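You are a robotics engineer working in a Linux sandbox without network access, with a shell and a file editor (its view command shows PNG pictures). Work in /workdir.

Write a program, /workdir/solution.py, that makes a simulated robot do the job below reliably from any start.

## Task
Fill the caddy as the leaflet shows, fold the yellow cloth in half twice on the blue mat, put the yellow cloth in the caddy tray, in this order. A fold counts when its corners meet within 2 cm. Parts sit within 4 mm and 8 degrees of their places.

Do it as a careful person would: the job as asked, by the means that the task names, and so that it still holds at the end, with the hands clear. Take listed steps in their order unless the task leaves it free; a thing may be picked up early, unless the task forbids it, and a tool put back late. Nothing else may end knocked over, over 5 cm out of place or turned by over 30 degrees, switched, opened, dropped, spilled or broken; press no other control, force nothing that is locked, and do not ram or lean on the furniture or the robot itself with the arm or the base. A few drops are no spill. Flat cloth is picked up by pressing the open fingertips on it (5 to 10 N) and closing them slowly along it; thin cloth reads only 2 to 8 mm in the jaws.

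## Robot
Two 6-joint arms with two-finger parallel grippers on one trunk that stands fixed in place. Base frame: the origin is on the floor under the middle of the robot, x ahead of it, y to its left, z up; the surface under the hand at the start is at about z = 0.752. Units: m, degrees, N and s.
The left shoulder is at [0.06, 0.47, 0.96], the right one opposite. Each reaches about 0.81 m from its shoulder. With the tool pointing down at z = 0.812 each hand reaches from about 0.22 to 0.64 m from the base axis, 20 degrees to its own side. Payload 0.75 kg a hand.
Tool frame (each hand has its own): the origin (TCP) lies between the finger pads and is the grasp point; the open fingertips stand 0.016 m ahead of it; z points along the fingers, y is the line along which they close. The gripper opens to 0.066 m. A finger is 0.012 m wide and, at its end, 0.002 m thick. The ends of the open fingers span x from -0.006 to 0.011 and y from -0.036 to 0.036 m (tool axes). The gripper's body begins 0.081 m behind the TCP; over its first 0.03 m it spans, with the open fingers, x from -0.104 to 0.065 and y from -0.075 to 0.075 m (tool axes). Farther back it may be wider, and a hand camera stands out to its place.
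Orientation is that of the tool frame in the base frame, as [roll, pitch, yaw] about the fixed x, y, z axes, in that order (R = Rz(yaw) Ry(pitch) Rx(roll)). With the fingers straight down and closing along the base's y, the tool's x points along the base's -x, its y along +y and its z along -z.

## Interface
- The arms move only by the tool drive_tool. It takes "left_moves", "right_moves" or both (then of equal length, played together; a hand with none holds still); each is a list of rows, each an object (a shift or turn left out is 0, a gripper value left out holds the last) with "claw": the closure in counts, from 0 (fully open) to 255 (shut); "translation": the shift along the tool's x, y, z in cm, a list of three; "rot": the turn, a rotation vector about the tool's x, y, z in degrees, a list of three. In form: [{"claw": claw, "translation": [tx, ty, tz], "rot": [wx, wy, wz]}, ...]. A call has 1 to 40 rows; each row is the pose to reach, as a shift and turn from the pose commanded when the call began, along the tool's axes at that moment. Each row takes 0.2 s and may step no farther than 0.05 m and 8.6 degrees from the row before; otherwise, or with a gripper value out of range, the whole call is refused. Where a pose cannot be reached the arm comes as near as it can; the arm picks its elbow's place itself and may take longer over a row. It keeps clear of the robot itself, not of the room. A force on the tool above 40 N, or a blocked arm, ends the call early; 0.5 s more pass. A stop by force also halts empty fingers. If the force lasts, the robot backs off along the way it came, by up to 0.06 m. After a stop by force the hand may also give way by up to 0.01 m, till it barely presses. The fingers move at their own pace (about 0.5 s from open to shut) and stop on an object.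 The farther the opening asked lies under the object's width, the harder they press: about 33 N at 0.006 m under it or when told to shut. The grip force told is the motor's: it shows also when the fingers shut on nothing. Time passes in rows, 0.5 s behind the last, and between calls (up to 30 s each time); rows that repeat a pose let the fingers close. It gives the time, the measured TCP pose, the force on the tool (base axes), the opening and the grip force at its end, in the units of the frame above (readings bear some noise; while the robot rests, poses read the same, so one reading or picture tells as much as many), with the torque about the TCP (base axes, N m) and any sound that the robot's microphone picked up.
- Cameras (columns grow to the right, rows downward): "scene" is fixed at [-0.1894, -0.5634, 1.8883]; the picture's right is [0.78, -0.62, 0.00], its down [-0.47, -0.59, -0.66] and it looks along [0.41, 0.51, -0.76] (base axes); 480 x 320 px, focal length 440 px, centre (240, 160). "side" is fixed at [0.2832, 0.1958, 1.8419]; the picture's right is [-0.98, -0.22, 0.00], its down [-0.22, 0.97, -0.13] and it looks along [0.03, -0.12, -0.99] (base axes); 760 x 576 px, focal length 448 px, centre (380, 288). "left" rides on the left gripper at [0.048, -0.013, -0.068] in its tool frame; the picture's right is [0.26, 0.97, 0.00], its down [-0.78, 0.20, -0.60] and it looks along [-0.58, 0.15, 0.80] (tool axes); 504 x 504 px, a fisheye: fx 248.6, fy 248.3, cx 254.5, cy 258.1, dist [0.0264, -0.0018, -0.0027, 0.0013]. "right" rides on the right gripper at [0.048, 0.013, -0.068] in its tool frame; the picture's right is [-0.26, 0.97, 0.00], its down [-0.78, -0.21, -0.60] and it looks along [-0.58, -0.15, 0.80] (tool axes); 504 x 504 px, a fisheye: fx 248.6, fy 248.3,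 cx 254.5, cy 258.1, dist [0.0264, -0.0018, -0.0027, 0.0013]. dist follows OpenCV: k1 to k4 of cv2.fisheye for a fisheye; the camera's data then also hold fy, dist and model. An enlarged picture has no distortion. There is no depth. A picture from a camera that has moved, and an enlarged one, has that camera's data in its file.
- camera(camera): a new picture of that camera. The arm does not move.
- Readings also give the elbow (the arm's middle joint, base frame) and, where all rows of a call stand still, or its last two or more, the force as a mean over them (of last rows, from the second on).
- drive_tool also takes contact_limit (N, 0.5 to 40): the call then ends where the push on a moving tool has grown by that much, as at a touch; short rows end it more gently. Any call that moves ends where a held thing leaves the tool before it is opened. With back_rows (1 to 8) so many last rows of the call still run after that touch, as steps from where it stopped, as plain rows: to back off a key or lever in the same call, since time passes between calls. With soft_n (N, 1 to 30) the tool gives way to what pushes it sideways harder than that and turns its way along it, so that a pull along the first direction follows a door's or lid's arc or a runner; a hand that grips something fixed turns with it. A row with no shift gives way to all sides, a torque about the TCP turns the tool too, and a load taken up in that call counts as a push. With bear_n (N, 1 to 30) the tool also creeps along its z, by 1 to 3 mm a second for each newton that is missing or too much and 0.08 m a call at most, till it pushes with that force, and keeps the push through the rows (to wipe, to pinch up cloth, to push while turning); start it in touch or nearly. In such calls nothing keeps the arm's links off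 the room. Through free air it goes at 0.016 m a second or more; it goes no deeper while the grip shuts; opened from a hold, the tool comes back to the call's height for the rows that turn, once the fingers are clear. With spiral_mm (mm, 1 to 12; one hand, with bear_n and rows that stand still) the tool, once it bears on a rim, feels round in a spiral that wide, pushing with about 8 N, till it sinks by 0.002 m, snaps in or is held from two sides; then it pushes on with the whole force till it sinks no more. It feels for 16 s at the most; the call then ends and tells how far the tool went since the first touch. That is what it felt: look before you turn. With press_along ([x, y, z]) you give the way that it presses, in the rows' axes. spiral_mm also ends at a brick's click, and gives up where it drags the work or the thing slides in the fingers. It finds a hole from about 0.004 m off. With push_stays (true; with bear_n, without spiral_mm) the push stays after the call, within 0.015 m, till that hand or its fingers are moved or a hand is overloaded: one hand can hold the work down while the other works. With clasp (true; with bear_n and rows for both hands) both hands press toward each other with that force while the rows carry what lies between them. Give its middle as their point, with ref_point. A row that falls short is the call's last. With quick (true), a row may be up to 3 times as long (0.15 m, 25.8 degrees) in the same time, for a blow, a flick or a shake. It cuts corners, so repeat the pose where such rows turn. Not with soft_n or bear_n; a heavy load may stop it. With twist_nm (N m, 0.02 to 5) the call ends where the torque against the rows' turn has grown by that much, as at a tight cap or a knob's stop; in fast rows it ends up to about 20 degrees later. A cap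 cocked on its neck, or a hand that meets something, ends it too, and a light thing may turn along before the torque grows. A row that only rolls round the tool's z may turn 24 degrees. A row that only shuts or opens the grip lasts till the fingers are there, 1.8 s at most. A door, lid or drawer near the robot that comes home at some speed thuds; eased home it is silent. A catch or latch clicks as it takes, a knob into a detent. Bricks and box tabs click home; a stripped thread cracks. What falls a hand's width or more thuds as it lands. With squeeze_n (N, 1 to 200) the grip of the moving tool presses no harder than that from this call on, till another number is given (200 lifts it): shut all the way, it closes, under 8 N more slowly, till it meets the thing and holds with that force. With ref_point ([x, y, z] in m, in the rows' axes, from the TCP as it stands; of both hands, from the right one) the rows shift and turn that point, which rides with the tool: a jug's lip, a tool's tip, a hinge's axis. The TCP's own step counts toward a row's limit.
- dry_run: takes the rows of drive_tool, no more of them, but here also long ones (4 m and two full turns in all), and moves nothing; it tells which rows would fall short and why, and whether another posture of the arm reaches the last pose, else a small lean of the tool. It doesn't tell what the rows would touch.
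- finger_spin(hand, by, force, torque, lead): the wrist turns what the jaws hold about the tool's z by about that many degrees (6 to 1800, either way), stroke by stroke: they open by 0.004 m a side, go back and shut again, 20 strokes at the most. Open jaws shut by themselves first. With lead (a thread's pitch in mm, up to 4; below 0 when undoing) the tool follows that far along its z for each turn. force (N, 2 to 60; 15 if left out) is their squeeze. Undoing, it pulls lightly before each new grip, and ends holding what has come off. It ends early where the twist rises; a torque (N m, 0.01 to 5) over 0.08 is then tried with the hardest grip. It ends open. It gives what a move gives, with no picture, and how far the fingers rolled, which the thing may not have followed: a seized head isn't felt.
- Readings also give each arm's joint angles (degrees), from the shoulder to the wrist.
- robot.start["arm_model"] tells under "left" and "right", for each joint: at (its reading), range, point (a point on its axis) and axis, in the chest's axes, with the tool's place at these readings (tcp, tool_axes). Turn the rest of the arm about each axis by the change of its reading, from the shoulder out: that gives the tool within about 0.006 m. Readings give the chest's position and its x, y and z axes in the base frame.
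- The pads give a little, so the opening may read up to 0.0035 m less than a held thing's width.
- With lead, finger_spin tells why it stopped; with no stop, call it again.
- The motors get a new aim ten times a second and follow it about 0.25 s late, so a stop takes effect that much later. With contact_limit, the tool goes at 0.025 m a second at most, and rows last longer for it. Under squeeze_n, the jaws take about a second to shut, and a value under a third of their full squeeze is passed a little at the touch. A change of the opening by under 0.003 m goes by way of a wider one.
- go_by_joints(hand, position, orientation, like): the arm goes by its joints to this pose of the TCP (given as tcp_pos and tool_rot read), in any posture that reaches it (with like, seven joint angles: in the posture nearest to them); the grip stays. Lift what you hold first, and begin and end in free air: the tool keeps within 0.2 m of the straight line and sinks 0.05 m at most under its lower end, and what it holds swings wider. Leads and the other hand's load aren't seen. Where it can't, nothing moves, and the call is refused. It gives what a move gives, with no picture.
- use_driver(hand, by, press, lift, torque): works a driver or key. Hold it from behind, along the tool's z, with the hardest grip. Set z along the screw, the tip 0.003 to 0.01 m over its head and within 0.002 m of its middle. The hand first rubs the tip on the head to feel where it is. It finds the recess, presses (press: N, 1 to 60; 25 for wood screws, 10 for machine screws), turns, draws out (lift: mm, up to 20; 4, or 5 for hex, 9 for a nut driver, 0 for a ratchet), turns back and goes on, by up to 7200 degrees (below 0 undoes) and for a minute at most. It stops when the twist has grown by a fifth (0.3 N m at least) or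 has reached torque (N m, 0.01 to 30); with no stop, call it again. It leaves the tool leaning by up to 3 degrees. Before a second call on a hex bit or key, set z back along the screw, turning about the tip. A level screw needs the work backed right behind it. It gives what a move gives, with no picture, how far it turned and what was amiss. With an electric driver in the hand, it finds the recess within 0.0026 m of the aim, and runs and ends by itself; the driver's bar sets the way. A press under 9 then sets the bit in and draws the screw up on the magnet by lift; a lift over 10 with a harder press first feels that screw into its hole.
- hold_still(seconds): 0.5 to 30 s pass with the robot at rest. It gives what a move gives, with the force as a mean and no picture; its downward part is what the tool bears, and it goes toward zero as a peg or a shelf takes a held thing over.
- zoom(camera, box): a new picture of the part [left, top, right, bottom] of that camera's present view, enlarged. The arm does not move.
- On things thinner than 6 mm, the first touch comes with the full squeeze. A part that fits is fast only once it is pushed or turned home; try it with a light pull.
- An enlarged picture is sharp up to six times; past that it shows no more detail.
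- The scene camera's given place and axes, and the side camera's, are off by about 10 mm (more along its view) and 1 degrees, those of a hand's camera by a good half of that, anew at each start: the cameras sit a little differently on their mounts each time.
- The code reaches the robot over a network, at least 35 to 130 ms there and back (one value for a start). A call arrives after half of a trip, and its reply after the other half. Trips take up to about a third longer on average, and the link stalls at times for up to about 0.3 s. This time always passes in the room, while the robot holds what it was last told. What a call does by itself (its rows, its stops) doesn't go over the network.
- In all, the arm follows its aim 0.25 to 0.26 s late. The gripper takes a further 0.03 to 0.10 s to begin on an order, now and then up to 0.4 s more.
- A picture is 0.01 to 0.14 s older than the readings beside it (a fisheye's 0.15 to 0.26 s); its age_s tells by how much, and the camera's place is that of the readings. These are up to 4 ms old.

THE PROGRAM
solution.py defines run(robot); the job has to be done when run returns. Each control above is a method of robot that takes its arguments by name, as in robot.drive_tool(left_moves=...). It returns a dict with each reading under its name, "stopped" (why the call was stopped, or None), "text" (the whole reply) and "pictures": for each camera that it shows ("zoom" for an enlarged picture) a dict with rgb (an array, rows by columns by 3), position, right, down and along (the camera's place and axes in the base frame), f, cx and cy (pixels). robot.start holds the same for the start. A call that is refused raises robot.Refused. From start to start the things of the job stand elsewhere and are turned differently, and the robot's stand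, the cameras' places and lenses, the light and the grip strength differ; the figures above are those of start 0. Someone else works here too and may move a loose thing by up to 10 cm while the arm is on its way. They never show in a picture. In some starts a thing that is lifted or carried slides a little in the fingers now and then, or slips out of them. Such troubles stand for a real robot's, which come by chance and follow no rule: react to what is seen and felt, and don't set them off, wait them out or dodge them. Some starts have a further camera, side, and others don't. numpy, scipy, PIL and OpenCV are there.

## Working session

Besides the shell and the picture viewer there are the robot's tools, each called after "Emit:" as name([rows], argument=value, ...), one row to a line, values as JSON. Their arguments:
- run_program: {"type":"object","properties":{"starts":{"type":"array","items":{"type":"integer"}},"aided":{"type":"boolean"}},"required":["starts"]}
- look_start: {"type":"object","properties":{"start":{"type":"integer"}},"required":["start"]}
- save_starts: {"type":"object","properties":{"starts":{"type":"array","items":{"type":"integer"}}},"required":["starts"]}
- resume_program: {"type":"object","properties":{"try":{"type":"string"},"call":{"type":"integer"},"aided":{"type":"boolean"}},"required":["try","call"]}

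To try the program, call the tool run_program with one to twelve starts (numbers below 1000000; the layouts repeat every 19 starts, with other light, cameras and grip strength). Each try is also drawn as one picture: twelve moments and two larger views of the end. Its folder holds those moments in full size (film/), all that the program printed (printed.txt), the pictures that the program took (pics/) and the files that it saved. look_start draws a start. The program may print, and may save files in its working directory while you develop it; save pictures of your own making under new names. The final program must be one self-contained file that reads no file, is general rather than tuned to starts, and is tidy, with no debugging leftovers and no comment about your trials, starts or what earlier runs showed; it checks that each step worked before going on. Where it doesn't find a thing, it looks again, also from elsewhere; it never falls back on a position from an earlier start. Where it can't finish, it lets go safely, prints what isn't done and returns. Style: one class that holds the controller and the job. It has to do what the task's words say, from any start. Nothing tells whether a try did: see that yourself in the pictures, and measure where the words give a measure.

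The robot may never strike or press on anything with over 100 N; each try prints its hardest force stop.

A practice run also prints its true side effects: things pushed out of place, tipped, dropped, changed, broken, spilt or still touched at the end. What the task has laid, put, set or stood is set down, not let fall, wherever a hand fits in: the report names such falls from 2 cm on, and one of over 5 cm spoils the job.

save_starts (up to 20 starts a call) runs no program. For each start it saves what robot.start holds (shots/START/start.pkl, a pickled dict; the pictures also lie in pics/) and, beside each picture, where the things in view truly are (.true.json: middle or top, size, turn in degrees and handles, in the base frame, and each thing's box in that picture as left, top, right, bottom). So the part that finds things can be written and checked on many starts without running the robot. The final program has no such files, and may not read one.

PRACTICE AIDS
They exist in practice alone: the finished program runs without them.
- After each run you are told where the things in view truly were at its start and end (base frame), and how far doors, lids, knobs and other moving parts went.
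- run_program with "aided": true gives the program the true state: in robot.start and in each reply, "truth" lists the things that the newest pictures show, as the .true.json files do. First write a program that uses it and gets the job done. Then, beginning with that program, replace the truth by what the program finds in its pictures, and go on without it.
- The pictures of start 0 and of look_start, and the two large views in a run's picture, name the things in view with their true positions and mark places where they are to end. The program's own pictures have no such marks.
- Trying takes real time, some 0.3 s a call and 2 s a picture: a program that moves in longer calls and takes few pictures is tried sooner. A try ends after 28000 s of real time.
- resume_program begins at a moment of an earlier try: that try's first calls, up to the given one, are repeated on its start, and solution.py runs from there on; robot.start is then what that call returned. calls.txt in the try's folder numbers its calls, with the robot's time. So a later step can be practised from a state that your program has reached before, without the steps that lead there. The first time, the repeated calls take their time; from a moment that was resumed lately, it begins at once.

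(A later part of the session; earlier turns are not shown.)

View /workdir/v/a.png

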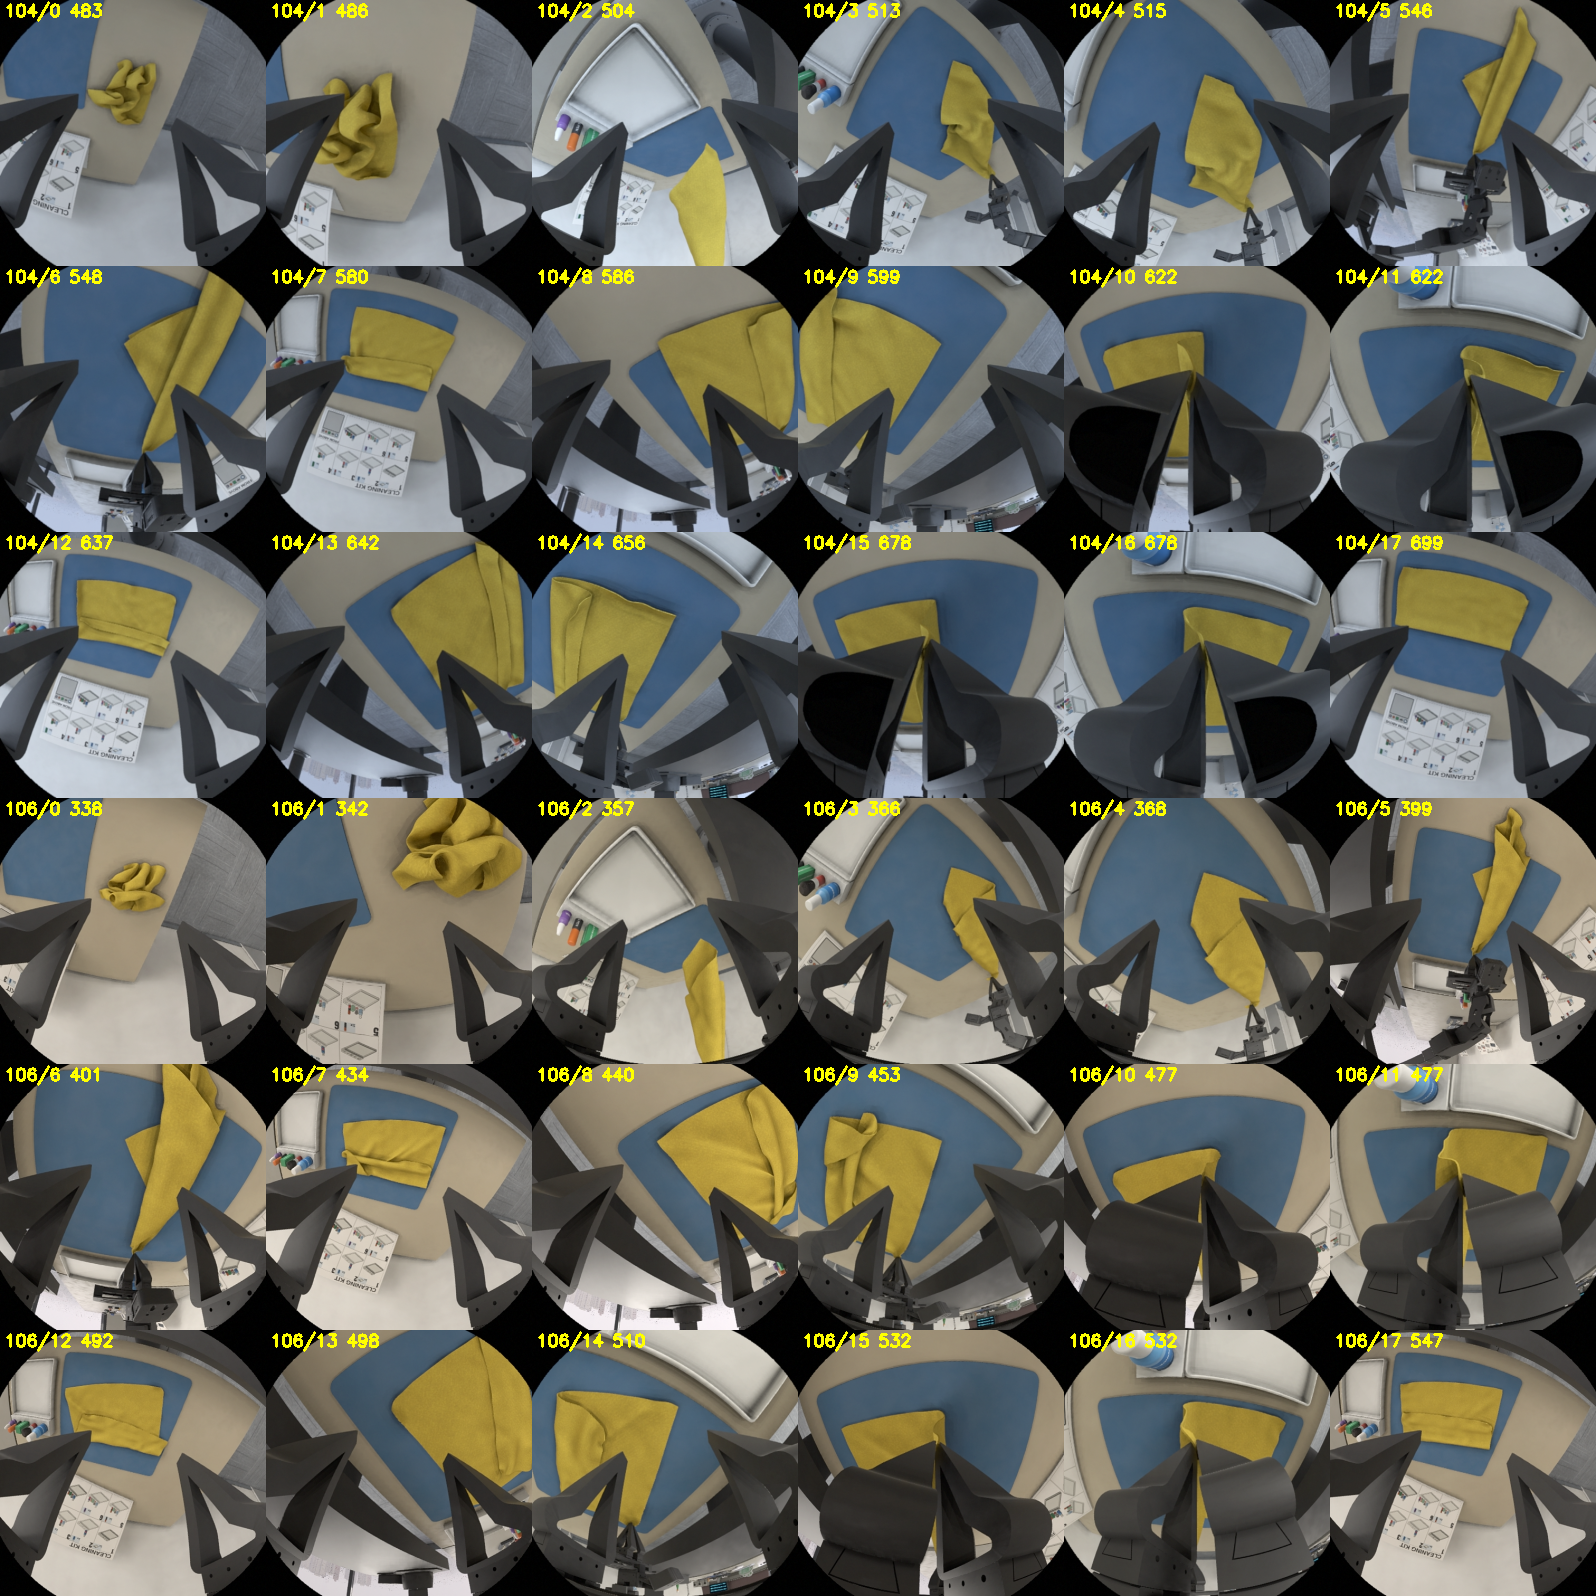

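```bash
cd /workdir; wc -l src/*.py dev/*.py
```

```text
    36 src/a_head.py
   182 src/b_geo.py
   289 src/c_shapes.py
   309 src/d_arm.py
    50 src/e_setup.py
    93 src/f_cloth.py
   324 src/g_items.py
   128 src/h_spread.py
    88 src/i_fold.py
    25 dev/a1.py
    14 dev/a10.py
    19 dev/a11.py
    30 dev/a12.py
     6 dev/a13.py
     8 dev/a14.py
    16 dev/a15.py
    14 dev/a16.py
    12 dev/a17.py
    21 dev/a18.py
    51 dev/a2.py
    29 dev/a3.py
    34 dev/a4.py
    17 dev/a5.py
    36 dev/a6.py
    20 dev/a7.py
    24 dev/a8.py
    15 dev/a9.py
    80 dev/cl.py
    67 dev/cl2.py
    31 dev/cl3.py
    12 dev/cl4.py
    47 dev/core0.py
    87 dev/dbg.py
    17 dev/e1.py
    10 dev/e10.py
    10 dev/e11.py
    11 dev/e12.py
    10 dev/e13.py
     9 dev/e14.py
    16 dev/e15.py
     9 dev/e16.py
    11 dev/e17.py
     6 dev/e18.py
    16 dev/e19.py
    18 dev/e2.py
    17 dev/e20.py
     2 dev/e21.py
    12 dev/e22.py
    12 dev/e23.py
    47 dev/e24.py
    14 dev/e25.py
    18 dev/e26.py
    29 dev/e3.py
    23 dev/e4.py
    11 dev/e5.py
    21 dev/e6.py
     9 dev/e7.py
    15 dev/e8.py
    16 dev/e9.py
    51 dev/geo.py
    22 dev/kin.py
    24 dev/lib.py
    47 dev/mock.py
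    13 dev/mont.py
     9 dev/t.py
     7 dev/v.py
     8 dev/w.py
  2784 total
```

```bash
cd /workdir; cat src/a_head.py src/b_geo.py src/d_arm.py
```

```text
"""Fill the cleaning caddy, fold the yellow cloth twice on the mat and put it in the tray.

All positions are in the mat's frame: the origin lies under the middle of the mat, x points away
from the robot, y to its left and z is the height above the floor. The hand cameras see the mat's
edges, and from them each arm learns how its true pose differs from its readings.
"""
from types import SimpleNamespace

import cv2
import numpy as np
from scipy import ndimage
from scipy.optimize import least_squares
from scipy.spatial.transform import Rotation

HANDS = ("left", "right")
SIDE = {"left": 1, "right": -1}
JOINTS = [0, 1, 3, 4, 5, 6]
UP = np.array([0.0, 0.0, 1.0])

TABLE_TOP, MAT_TOP, MAT_HALF, MAT_ROUND = 0.750, 0.752, 0.184, 0.0155
CLOTH_SIDE, CORNER_SPAN = 0.29, 0.272
FULL_GAP, TIP_AHEAD, TIP_CORNER = 0.066, 0.016, 0.0058
WRIST_BEHIND, WRIST_REACH, ARM_LENGTH, ELBOW_OFFSET = 0.2, 0.575, 0.606, 0.197

# The middle of a hand camera's free view, in the tool's axes.
SIGHT = np.array([-0.2, 0.0, 1.0])

# Stiffness of each joint in N m per radian, and half the band in which it sticks.
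STIFFNESS = np.array([43, 265, 227, 10.4, 37, 10.4])
FRICTION = np.radians([0.22, 0.62, 0.38, 0.10, 0.08, 0.22])

# Prior of an arm's pose error: joint zeros, base shift and tilt, tool shift and tilt, outward shift.
ERROR_MEAN = np.r_[np.zeros(8), -0.002, np.zeros(4), -0.002, 0, 0, -0.0023]
ERROR_SPREAD = np.r_[np.radians([3, 0.3, 0.7, 2.2, 1.3, 2.2]), 0.025, 0.025, 0.003, np.radians([0.3, 0.3]),
                     0.002, 0.002, 0.0012, np.radians([0.4, 0.4]), 0.0008]


def rot(vector):
    return cv2.Rodrigues(np.asarray(vector, float))[0]


def turn_of(matrix):
    return Rotation.from_matrix(matrix).as_rotvec()


def unit(vector):
    return vector / (np.linalg.norm(vector, axis=-1, keepdims=True) + 1e-12)


def heading(vector):
    return np.degrees(np.arctan2(vector[1], vector[0]))


def along(degrees):
    return np.array([np.cos(np.radians(degrees)), np.sin(np.radians(degrees))])


def wrap(degrees, period=360):
    return (degrees + period / 2) % period - period / 2


def at(xy, z):
    return np.array([xy[0], xy[1], z])


def frame(yaw=0.0, tilt=0.0, toward=None):
    """Tool axes: fingers down, the camera looking along yaw, then leaned towards a heading."""
    lean = np.radians(tilt) * at(along((yaw if toward is None else toward) - 90), 0)
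    return rot(lean) @ rot(UP * np.radians(yaw)) @ np.diag([-1.0, 1.0, -1.0])


def claw(gap):
    return int(round(255 * np.clip(1 - gap / FULL_GAP, 0, 1)))


def box_distance(xy, half, radius):
    """Signed distance from the outline of a rectangle with rounded corners."""
    q = np.abs(xy) - (np.asarray(half) - radius)
    return np.linalg.norm(np.maximum(q, 0), axis=-1) + np.minimum(q.max(-1), 0) - radius


def lens(picture, angle):
    k = picture["dist"]
    return 1 + k[0] * angle ** 2 + k[1] * angle ** 4 + k[2] * angle ** 6 + k[3] * angle ** 8


def project(picture, points):
    """Pixel indices (column, row) of points."""
    x, y, z = np.moveaxis((np.asarray(points) - picture["eye"]) @ picture["axes"], -1, 0)
    if picture.get("model") == "fisheye":
        radius = np.hypot(x, y) + 1e-12
        angle = np.arctan2(radius, z)
        bounded = np.minimum(angle, 1.4)
        scale = angle * lens(picture, bounded) / radius
    else:
        scale = 1 / np.maximum(z, 1e-3)
    return np.stack([picture["f"] * x * scale + picture["cx"],
                     picture.get("fy", picture["f"]) * y * scale + picture["cy"]], -1) - 0.5


def rays(picture, pixels):
    """Unit directions through pixel indices."""
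    pixels = np.asarray(pixels, float) + 0.5
    x = (pixels[..., 0] - picture["cx"]) / picture["f"]
    y = (pixels[..., 1] - picture["cy"]) / picture.get("fy", picture["f"])
    radius = np.hypot(x, y) + 1e-12
    angle = np.arctan(radius)
    if picture.get("model") == "fisheye":
        for _ in range(5):
            angle = radius / lens(picture, angle)
    sine = np.sin(angle) / radius
    return np.stack([x * sine, y * sine, np.cos(angle)], -1) @ picture["axes"].T


def on_plane(picture, pixels, z):
    """Where the rays through pixels meet a level plane."""
    way = rays(picture, pixels)
    return picture["eye"][:2] + way[..., :2] * (z - picture["eye"][2]) / np.minimum(way[..., 2:], -0.02)


def sample(image, pixels):
    """Bilinear samples of an image, zero outside of it."""
    flat = np.asarray(pixels, np.float32).reshape(-1, 2)
    padded = np.resize(flat, (-(-len(flat) // 1024), 1024, 2))
    values = cv2.remap(image, padded, None, cv2.INTER_LINEAR)
    return values.reshape(-1, *image.shape[2:])[:len(flat)].reshape(*pixels.shape[:-1], *image.shape[2:])


def blobs(mask, least):
    """The connected parts of a mask that have some size, the largest first."""
    _, labels, stats, _ = cv2.connectedComponentsWithStats(mask.astype(np.uint8))
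    return [labels == k for k in 1 + np.argsort(-stats[1:, 4]) if stats[k, 4] >= least]


def opened(mask, size=3):
    return cv2.morphologyEx(mask.astype(np.uint8), cv2.MORPH_OPEN, np.ones((size, size), np.uint8)) > 0


def outline(mask):
    """Boundary pixels of a mask and the outward normals there."""
    found = cv2.findContours(mask.astype(np.uint8), cv2.RETR_LIST, cv2.CHAIN_APPROX_NONE)[0]
    if not found:
        return np.zeros((0, 2)), np.zeros((0, 2))
    pixels = np.concatenate([c[:, 0] for c in found])
    rows, columns = np.gradient(cv2.GaussianBlur(mask.astype(np.float32), (0, 0), 2))
    return pixels.astype(float), -unit(np.stack([columns, rows], -1)[pixels[:, 1], pixels[:, 0]])


def mat_mask(image):
    """The blue mat: the largest blue patch and all others of the same tint."""
    total = image.sum(2) + 10
    parts = blobs(opened(((image[..., 2] - image[..., 0]) / total > 0.15) & (total > 80)), 150)
    tints = [unit(np.median(image[part], 0)) for part in parts]
    return sum((p for p, t in zip(parts, tints) if np.abs(t - tints[0]).max() < 0.045),
               np.zeros(total.shape)) > 0


def mat_edge(image):
    """Sub-pixel points where the mat borders on the bare table."""
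    mask = mat_mask(image)
    if not mask.any():
        return np.zeros((0, 2))
    pixels, normals = outline(mask)
    steps = np.arange(-4, 5.01, 0.5)
    colours = sample(image, pixels[:, None] + steps[:, None] * normals[:, None])
    inner, outer = colours[:, 0], colours[:, -1]
    good = ((outer[:, 0] - outer[:, 2] > 0.02 * outer.sum(1)) & (outer[:, 0] > 1.5 * inner[:, 0])
            & (outer[:, 2] > 0.5 * outer[:, 0])
            & (np.abs(unit(inner) - unit(np.median(image[mask], 0))).max(1) < 0.06))
    blue = (colours[..., 2] - colours[..., 0])[good]
    share = np.clip((blue - blue[:, -1:]) / (blue[:, :1] - blue[:, -1:] + 1e-6), 0, 1)
    return pixels[good] + (steps[0] + (share[:, 1:] + share[:, :-1]).sum(1) / 4)[:, None] * normals[good]


def cloth_mask(image):
    red, green, blue = np.moveaxis(image, -1, 0)
    return opened((blue < 0.58 * green) & (green > 0.68 * red) & (green < 1.1 * red) & (green > 22))


def cloth_outline(picture, z=MAT_TOP + 0.002):
    """Where the cloth's outline in a picture lies, taken to be at one height."""
    parts = blobs(cloth_mask(picture["image"]), 200)
    rim = on_plane(picture, outline(sum(parts, np.zeros(picture["rgb"].shape[:2])))[0], z)
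    return rim[(rim[:, 0] < 0.27) & (np.abs(rim) < 0.6).all(1)]


def on_cloth(picture, xy, z=MAT_TOP + 0.002):
    """Whether a picture shows cloth at each of some points."""
    points = np.concatenate([xy, np.full((*xy.shape[:-1], 1), z)], -1)
    return sample(cloth_mask(picture["image"]).astype(np.float32), project(picture, points)) > 0.5


def disc(radius, step=0.001):
    grid = np.stack(np.meshgrid(*[np.arange(-radius, radius + step / 2, step)] * 2), -1).reshape(-1, 2)
    return grid[np.linalg.norm(grid, axis=1) <= radius]


def tip_near(picture, xy, away, radius=0.07):
    """The cloth's farthest tip in some direction round a place: where it is, the way into the cloth, and its angle."""
    rim = cloth_outline(picture)
    rim = rim[np.linalg.norm(rim - xy, axis=1) < radius]
    if not len(rim):
        raise RuntimeError("the cloth is not where it was")
    tip, around = rim[np.argmax(rim @ away)], disc(0.035)
    covered = on_cloth(picture, tip + around)
    return tip, unit(around[covered].sum(0)), 360 * covered.mean()


def four_corners(rim):
    """The corners of an outline that is roughly a rectangle: near left, near right, far right and far left."""
    turn = wrap(cv2.minAreaRect(rim.astype(np.float32))[2], 90)
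    return np.array([rim[np.argmax(rim @ along(turn + way))] for way in (135, -135, -45, 45)])


def misshape(rim, corners):
    """How far an outline strays from the straight sides between its corners."""
    return np.percentile([abs(cv2.pointPolygonTest(corners.astype(np.float32), (float(x), float(y)), True))
                          for x, y in rim[::3]], 97)

class CaddyJob:
    """The controller of the two arms and the job that it does with them."""

    def __init__(self, robot):
        self.robot = robot
        self.now = robot.start
        self.to_mat = (np.eye(3), np.zeros(3))
        self.arm = {hand: self.new_arm(hand) for hand in HANDS}
        self.seen, self.placed, self.caddy, self.grasp = {}, [], None, None
        self.heap = np.zeros((0, 3))
        self.take(robot.start)

    # Arm model

    def new_arm(self, hand):
        model, chest = self.now["arm_model"][hand], np.array(self.now["chest position"])
        position, axes = self.reading(hand)
        camera = self.now["pictures"][hand]
        eye = axes.T @ (camera["position"] - position)
        angles = np.radians(model["at"])[JOINTS]
        return SimpleNamespace(
            zero=angles, axes=unit(np.array(model["axis"])[JOINTS]),
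            points=np.array(model["point"])[JOINTS] + chest, tcp=np.array(model["tcp"]) + chest,
            frame=Rotation.from_matrix(np.transpose(model["tool_axes"])).as_matrix(),
            limits=np.radians(model["range"])[JOINTS], q=angles, slack=np.zeros(6),
            error=ERROR_MEAN.copy(), doubt=np.diag(ERROR_SPREAD ** 2),
            view=camera, gain=np.float32(1), eye_read=eye, eye=eye, eye_axes=axes.T @ self.camera_axes(camera))

    @staticmethod
    def camera_axes(picture):
        return Rotation.from_matrix(np.stack([picture[k] for k in ("right", "down", "along")], 1)).as_matrix()

    def reading(self, hand):
        axes = Rotation.from_euler("xyz", self.now[hand + "_tool_rot"], degrees=True).as_matrix()
        return np.array(self.now[hand + "_tcp_pos"]), axes

    def forward(self, hand, q):
        """Tool position, axes and Jacobian in the base frame, as the motors would read them."""
        arm = self.arm[hand]
        turn, shift = np.eye(3), np.zeros(3)
        axes, points = np.zeros((6, 3)), np.zeros((6, 3))
        for k in range(6):
            axes[k], points[k] = turn @ arm.axes[k], turn @ arm.points[k] + shift
            step = rot(axes[k] * (q[k] - arm.zero[k]))
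            turn, shift = step @ turn, step @ (shift - points[k]) + points[k]
        position = turn @ arm.tcp + shift
        return position, turn @ arm.frame, np.r_[np.cross(axes, position - points).T, axes.T]

    def expected(self, hand, q):
        """Pose without errors in the mat's frame, its Jacobian, and how the error terms move it."""
        position, axes, jacobian = self.forward(hand, q)
        turn, shift = self.to_mat
        lever, axes, none = turn @ (position - self.arm[hand].points[1]), turn @ axes, np.zeros((3, 3))
        jacobian = np.r_[turn @ jacobian[:3], turn @ jacobian[3:]]
        terms = np.c_[jacobian, np.r_[np.eye(3), none], np.r_[np.cross(np.eye(3), lever).T, np.eye(3)][:, :2],
                      np.r_[axes, none], np.r_[none, axes][:, :2],
                      np.r_[unit((lever - WRIST_BEHIND * axes[:, 2])[:2]), np.zeros(4)]]
        return turn @ position + shift, axes, jacobian, terms

    def true_pose(self, hand, q):
        position, axes, jacobian, terms = self.expected(hand, q)
        twist = terms @ self.arm[hand].error
        return position + twist[:3], rot(twist[3:]) @ axes, jacobian

    def pose(self, hand):
        """Best knowledge of where the tool truly is."""
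        return self.true_pose(hand, self.arm[hand].q)[:2]

    @staticmethod
    def solve(model, position, axes, q):
        """Joint angles at which a model takes a pose, and by how much it misses."""
        for _ in range(25):
            here, held, jacobian = model(q)
            miss = np.r_[position - here, turn_of(axes @ held.T)]
            if np.abs(miss).max() < 3e-5:
                break
            q = q + np.clip(np.linalg.solve(jacobian.T @ jacobian + 1e-5 * np.eye(6), jacobian.T @ miss), -0.4, 0.4)
        return q, np.abs(miss).max()

    def shoulder(self, hand):
        return self.to_mat[0] @ self.arm[hand].points[1] + self.to_mat[1] + self.arm[hand].error[6:9]

    def outward(self, hand, point):
        """Heading from the shoulder to a point."""
        return heading(point[:2] - self.shoulder(hand)[:2])

    def lean(self, hand, point, toward=None, most=60):
        """The least tilt towards a heading with which the tool reaches a point, or None."""
        toward = self.outward(hand, point) if toward is None else toward
        for tilt in range(0, most + 1):
            if np.linalg.norm(point - WRIST_BEHIND * frame(toward, tilt)[:, 2] - self.shoulder(hand)) < WRIST_REACH:
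                return tilt
        return None

    def note(self, hand, position, axes, guess):
        """Follow a new reading of the tool's pose."""
        self.arm[hand].q = self.solve(lambda q: self.forward(hand, q), position, axes, guess)[0]

    def take(self, reply):
        self.now = reply
        for hand in HANDS:
            self.note(hand, *self.reading(hand), np.radians(reply[hand + "_joint angles"])[JOINTS])

    def gap(self, hand):
        return self.now[hand + "_finger_gap"]

    # Motion

    def aim(self, hand, q, slack):
        """The pose to command so that the joints come to rest at q against sag and friction."""
        position, axes, _ = self.forward(hand, q)
        stretch = np.linalg.norm((position - 0.12 * axes[:, 2] - self.arm[hand].points[1])[:2]) - 0.45
        sag = np.radians([0, -1.1 - 3.5 * stretch, -0.3, 0, -0.2, 0])
        return self.forward(hand, q + sag + slack)[:2]

    def joint_path(self, hand, poses, q=None):
        """Joint angles for each of a row of true poses."""
        arm = self.arm[hand]
        path = [arm.q if q is None else q]
        for position, axes in poses:
            q, miss = self.solve(lambda angles: self.true_pose(hand, angles), position, axes, path[-1])
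            if miss > 0.002 or (q < arm.limits[:, 0] + 0.02).any() or (q > arm.limits[:, 1] - 0.02).any():
                raise RuntimeError(f"the {hand} hand cannot reach {np.round(position, 3)}")
            path.append(q)
        return path[1:]

    def spaced(self, paths, pace):
        """Poses along straight lines through the hands' way points, one per row, eased at the ends."""
        points = {hand: [self.pose(hand)] + list(path) for hand, path in paths.items()}
        costs = np.max([[max(np.linalg.norm(b[0] - a[0]) / pace,
                             np.degrees(np.linalg.norm(turn_of(b[1] @ a[1].T))) / min(6.5, 220 * pace), 1e-6)
                         for a, b in zip(path, path[1:])] for path in points.values()], 0)
        weights = np.ones(int(costs.sum()) + 2)
        weights[[0, -1]] = 0.5
        marks = np.interp(np.cumsum(weights) / weights.sum() * costs.sum(), np.r_[0, np.cumsum(costs)],
                          np.arange(len(costs) + 1))
        result = {hand: [] for hand in paths}
        for hand, path in points.items():
            for mark in marks:
                k = min(int(mark), len(costs) - 1)
                (a, first), (b, second), share = path[k], path[k + 1], mark - k
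                result[hand].append((a + share * (b - a), rot(share * turn_of(second @ first.T)) @ first))
        return result

    def drive(self, paths, gaps=None, pushes=None, **options):
        """One call through rows of joint angles, openings and downward pushes; tells if it ran to its end."""
        plans, moves = {}, {}
        for hand, path in paths.items():
            arm = self.arm[hand]
            origin, axes = self.aim(hand, arm.q, arm.slack)
            slack, rows = np.clip(arm.slack, -FRICTION, FRICTION), []
            for k, (before, q) in enumerate(zip([arm.q] + path, path)):
                slack = np.clip(slack + 8 * (q - before), -FRICTION, FRICTION)
                load = 0 if pushes is None else -pushes[k] * self.forward(hand, q)[2][2] / STIFFNESS
                position, turned = self.aim(hand, q, slack + load)
                rows.append({"translation": (100 * axes.T @ (position - origin)).tolist(),
                             "rot": np.degrees(turn_of(axes.T @ turned)).tolist()})
                if gaps is not None:
                    rows[-1]["claw"] = claw(gaps[k])
            plans[hand], moves[hand + "_moves"] = (arm.q, path[-1], slack + load), rows
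        self.take(self.robot.drive_tool(**moves, **options))
        for hand, (before, goal, slack) in plans.items():
            arm = self.arm[hand]
            sliding = np.abs(arm.q - before) > np.radians(0.15)
            if self.now["stopped"]:
                arm.slack = np.clip(slack, -FRICTION, FRICTION)
            elif pushes is not None:
                arm.slack = goal + slack - arm.q
            else:
                arm.slack = np.where(sliding, slack, np.clip(goal + slack - arm.q, -FRICTION, FRICTION))
        return not self.now["stopped"]

    def play(self, paths, rest=0, gap=None, **options):
        """Drive through joint paths of any length, then rest for some rows."""
        paths = {hand: path + path[-1:] * rest for hand, path in paths.items()}
        return all(self.drive({hand: path[first:first + 40] for hand, path in paths.items()},
                              None if gap is None else [gap] * 40, **options)
                   for first in range(0, len(next(iter(paths.values()))), 40))

    def follow(self, paths, pace=0.035, **options):
        """Move one or both hands straight through way points; pace is the length of a row."""
        return self.play({hand: self.joint_path(hand, poses) for hand, poses in self.spaced(paths, pace).items()},
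                         **options)

    def posture(self, hand, position, axes):
        """Joint angles for a pose with the forearm unrolled, the wrist bent up or down as needed."""
        wrist = position - WRIST_BEHIND * axes[:, 2] - self.shoulder(hand)
        span = min(np.linalg.norm(wrist), 0.6)
        rise, bend = np.arcsin(wrist[2] / np.linalg.norm(wrist)), np.arccos(span / ARM_LENGTH)
        pitch = np.arctan2(axes[2, 2], axes[:2, 2] @ unit(wrist[:2]))
        guess = np.array([np.radians(heading(wrist)) * self.arm[hand].axes[0, 2],
                          np.pi / 2 - ELBOW_OFFSET - rise - bend, 2 * bend + ELBOW_OFFSET, 0, rise - bend - pitch, 0])
        return self.joint_path(hand, [(position, axes)], guess)[0]

    def move(self, hand, position, axes=None, **options):
        return self.follow({hand: [(position, self.pose(hand)[1] if axes is None else axes)]}, **options)

    def settle(self, goals, within=0.001, tries=3):
        """Correct what friction has left between the hands and their goals."""
        for _ in range(tries):
            off = {hand: [goal] for hand, goal in goals.items()
                   if np.linalg.norm(self.pose(hand)[0] - goal[0]) > within
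                   or np.linalg.norm(turn_of(self.pose(hand)[1] @ goal[1].T)) > 10 * within}
            if not off:
                return
            self.follow(off, pace=0.01, rest=1)

    def jaws(self, hands, gap, rows=1, **options):
        """Take the fingers to an opening over so many rows, with the arms still."""
        moves = {hand + "_moves": [{"claw": claw(g)} for g in np.linspace(self.gap(hand), gap, rows + 1)[1:]]
                 for hand in hands}
        self.take(self.robot.drive_tool(**moves, **options))

    # Seeing

    def snap(self, camera, box=None):
        if box is None:
            picture = dict(self.robot.camera(camera=camera)["pictures"][camera])
        else:
            picture = dict(self.robot.zoom(camera=camera, box=[int(round(b)) for b in box])["pictures"]["zoom"])
        picture.update(image=cv2.GaussianBlur(picture["rgb"].astype(np.float32), (0, 0), 0.8), camera=camera,
                       eye=np.array(picture["position"]), axes=self.camera_axes(picture))
        if camera in HANDS:
            arm = self.arm[camera]
            axes = picture["axes"] @ arm.eye_axes.T
            self.note(camera, picture["eye"] - axes @ arm.eye_read, axes, arm.q)
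            picture["image"] *= arm.gain
            picture.update(gap=self.gap(camera), labels=colour_labels(picture["image"]))
            self.place_eye(picture, *self.pose(camera))
        return picture

    def place_eye(self, picture, position, axes):
        arm = self.arm[picture["camera"]]
        picture.update(eye=position + axes @ arm.eye, axes=axes @ arm.eye_axes, tool=(position, axes))

    def look(self, hand, box=None):
        """A picture from a hand whose pose has been corrected by the mat's edges in it."""
        picture = self.snap(hand, box)
        self.learn_pose(picture)
        return picture

    def learn_pose(self, picture):
        """Kalman update of an arm's pose error from the mat's edges."""
        hand, edge = picture["camera"], mat_edge(picture["image"])
        arm = self.arm[hand]
        picture["edge_fit"] = 0.0
        if len(edge) < 60:
            return
        edge = edge[::len(edge) // 250 + 1]
        position, axes, _, terms = self.expected(hand, arm.q)
        prior = terms @ arm.error
        spread = terms @ arm.doubt @ terms.T + np.diag([3e-4] * 3 + [1e-3] * 3) ** 2
        root = np.linalg.cholesky(spread)
        seen = rays(picture, edge) @ picture["axes"]

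        def misfit(x):
            twist = prior + root @ x
            self.place_eye(picture, position + twist[:3], rot(twist[3:]) @ axes)
            way = seen @ picture["axes"].T
            steep = np.maximum(-way[:, 2], 0.05)
            reach = (picture["eye"][2] - MAT_TOP) / steep
            off = box_distance(picture["eye"][:2] + way[:, :2] * reach[:, None], MAT_HALF, MAT_ROUND)
            return off / reach * np.sqrt(steep) * 250

        x, weight = np.zeros(6), np.sqrt(12 / len(edge)) / 0.15
        for scale in (30, 8, 2, 0.6):
            def residuals(y):
                off = misfit(y)
                return np.r_[weight * np.sign(off) * scale * np.sqrt(np.log1p((off / scale) ** 2)), y]
            fit = least_squares(residuals, x, method="lm", max_nfev=120)
            x = fit.x
        picture["edge_fit"] = np.mean(np.abs(misfit(x)) < 0.8)
        picture["surprise"] = np.linalg.norm(x)
        if picture["edge_fit"] < 0.6 or picture["surprise"] > 9:
            picture["edge_fit"] = 0.0
            misfit(np.zeros(6))
            return
        gain = arm.doubt @ terms.T @ np.linalg.inv(spread)
        left_over = root @ np.linalg.inv(fit.jac.T @ fit.jac) @ root.T
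        arm.error = arm.error + gain @ root @ x
        arm.doubt = arm.doubt - gain @ (spread - left_over) @ gain.T

    def learn_eye(self, hand):
        """Find the hand camera's true place from the two fingertips as seen against the mat."""
        arm = self.arm[hand]
        picture = self.snap(hand, [105, 100, 405, 400])
        image = picture["image"]
        mat = np.median(image[mat_mask(image)], 0)
        dark = opened((image[..., 2] < 0.66 * mat[2]) & (image[..., 2] - image[..., 0] < 0.45 * (mat[2] - mat[0]))
                      & (image[..., 0] < image[..., 2] + 6))
        rows, columns = np.nonzero(sum(blobs(dark, 4000), np.zeros(dark.shape)))
        way = rays(picture, np.c_[columns, rows]) @ picture["tool"][1]
        slope = way[:, :2] / way[:, 2:]
        ahead = np.array([TIP_CORNER, 0, TIP_AHEAD]) - arm.eye_read
        across = slope[:, 1] - ahead[1] / ahead[2]
        tips = []
        for side in (-1, 1):
            near = slope[(side * across > 0) & (slope[:, 0] < -0.15)]
            if not len(near):
                return False
            tips.append(near[np.argmax(near[:, 0] - side * near[:, 1])])
        depth = (self.gap(hand) + 0.0002) / (tips[1][1] - tips[0][1])
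        eye = np.array([TIP_CORNER, 0, TIP_AHEAD]) - depth * np.r_[np.mean(tips, 0), 1]
        if np.linalg.norm(eye - arm.eye_read) > 0.035 or abs(tips[1][0] - tips[0][0]) > 0.04:
            return False
        arm.eye = eye
        return True
```

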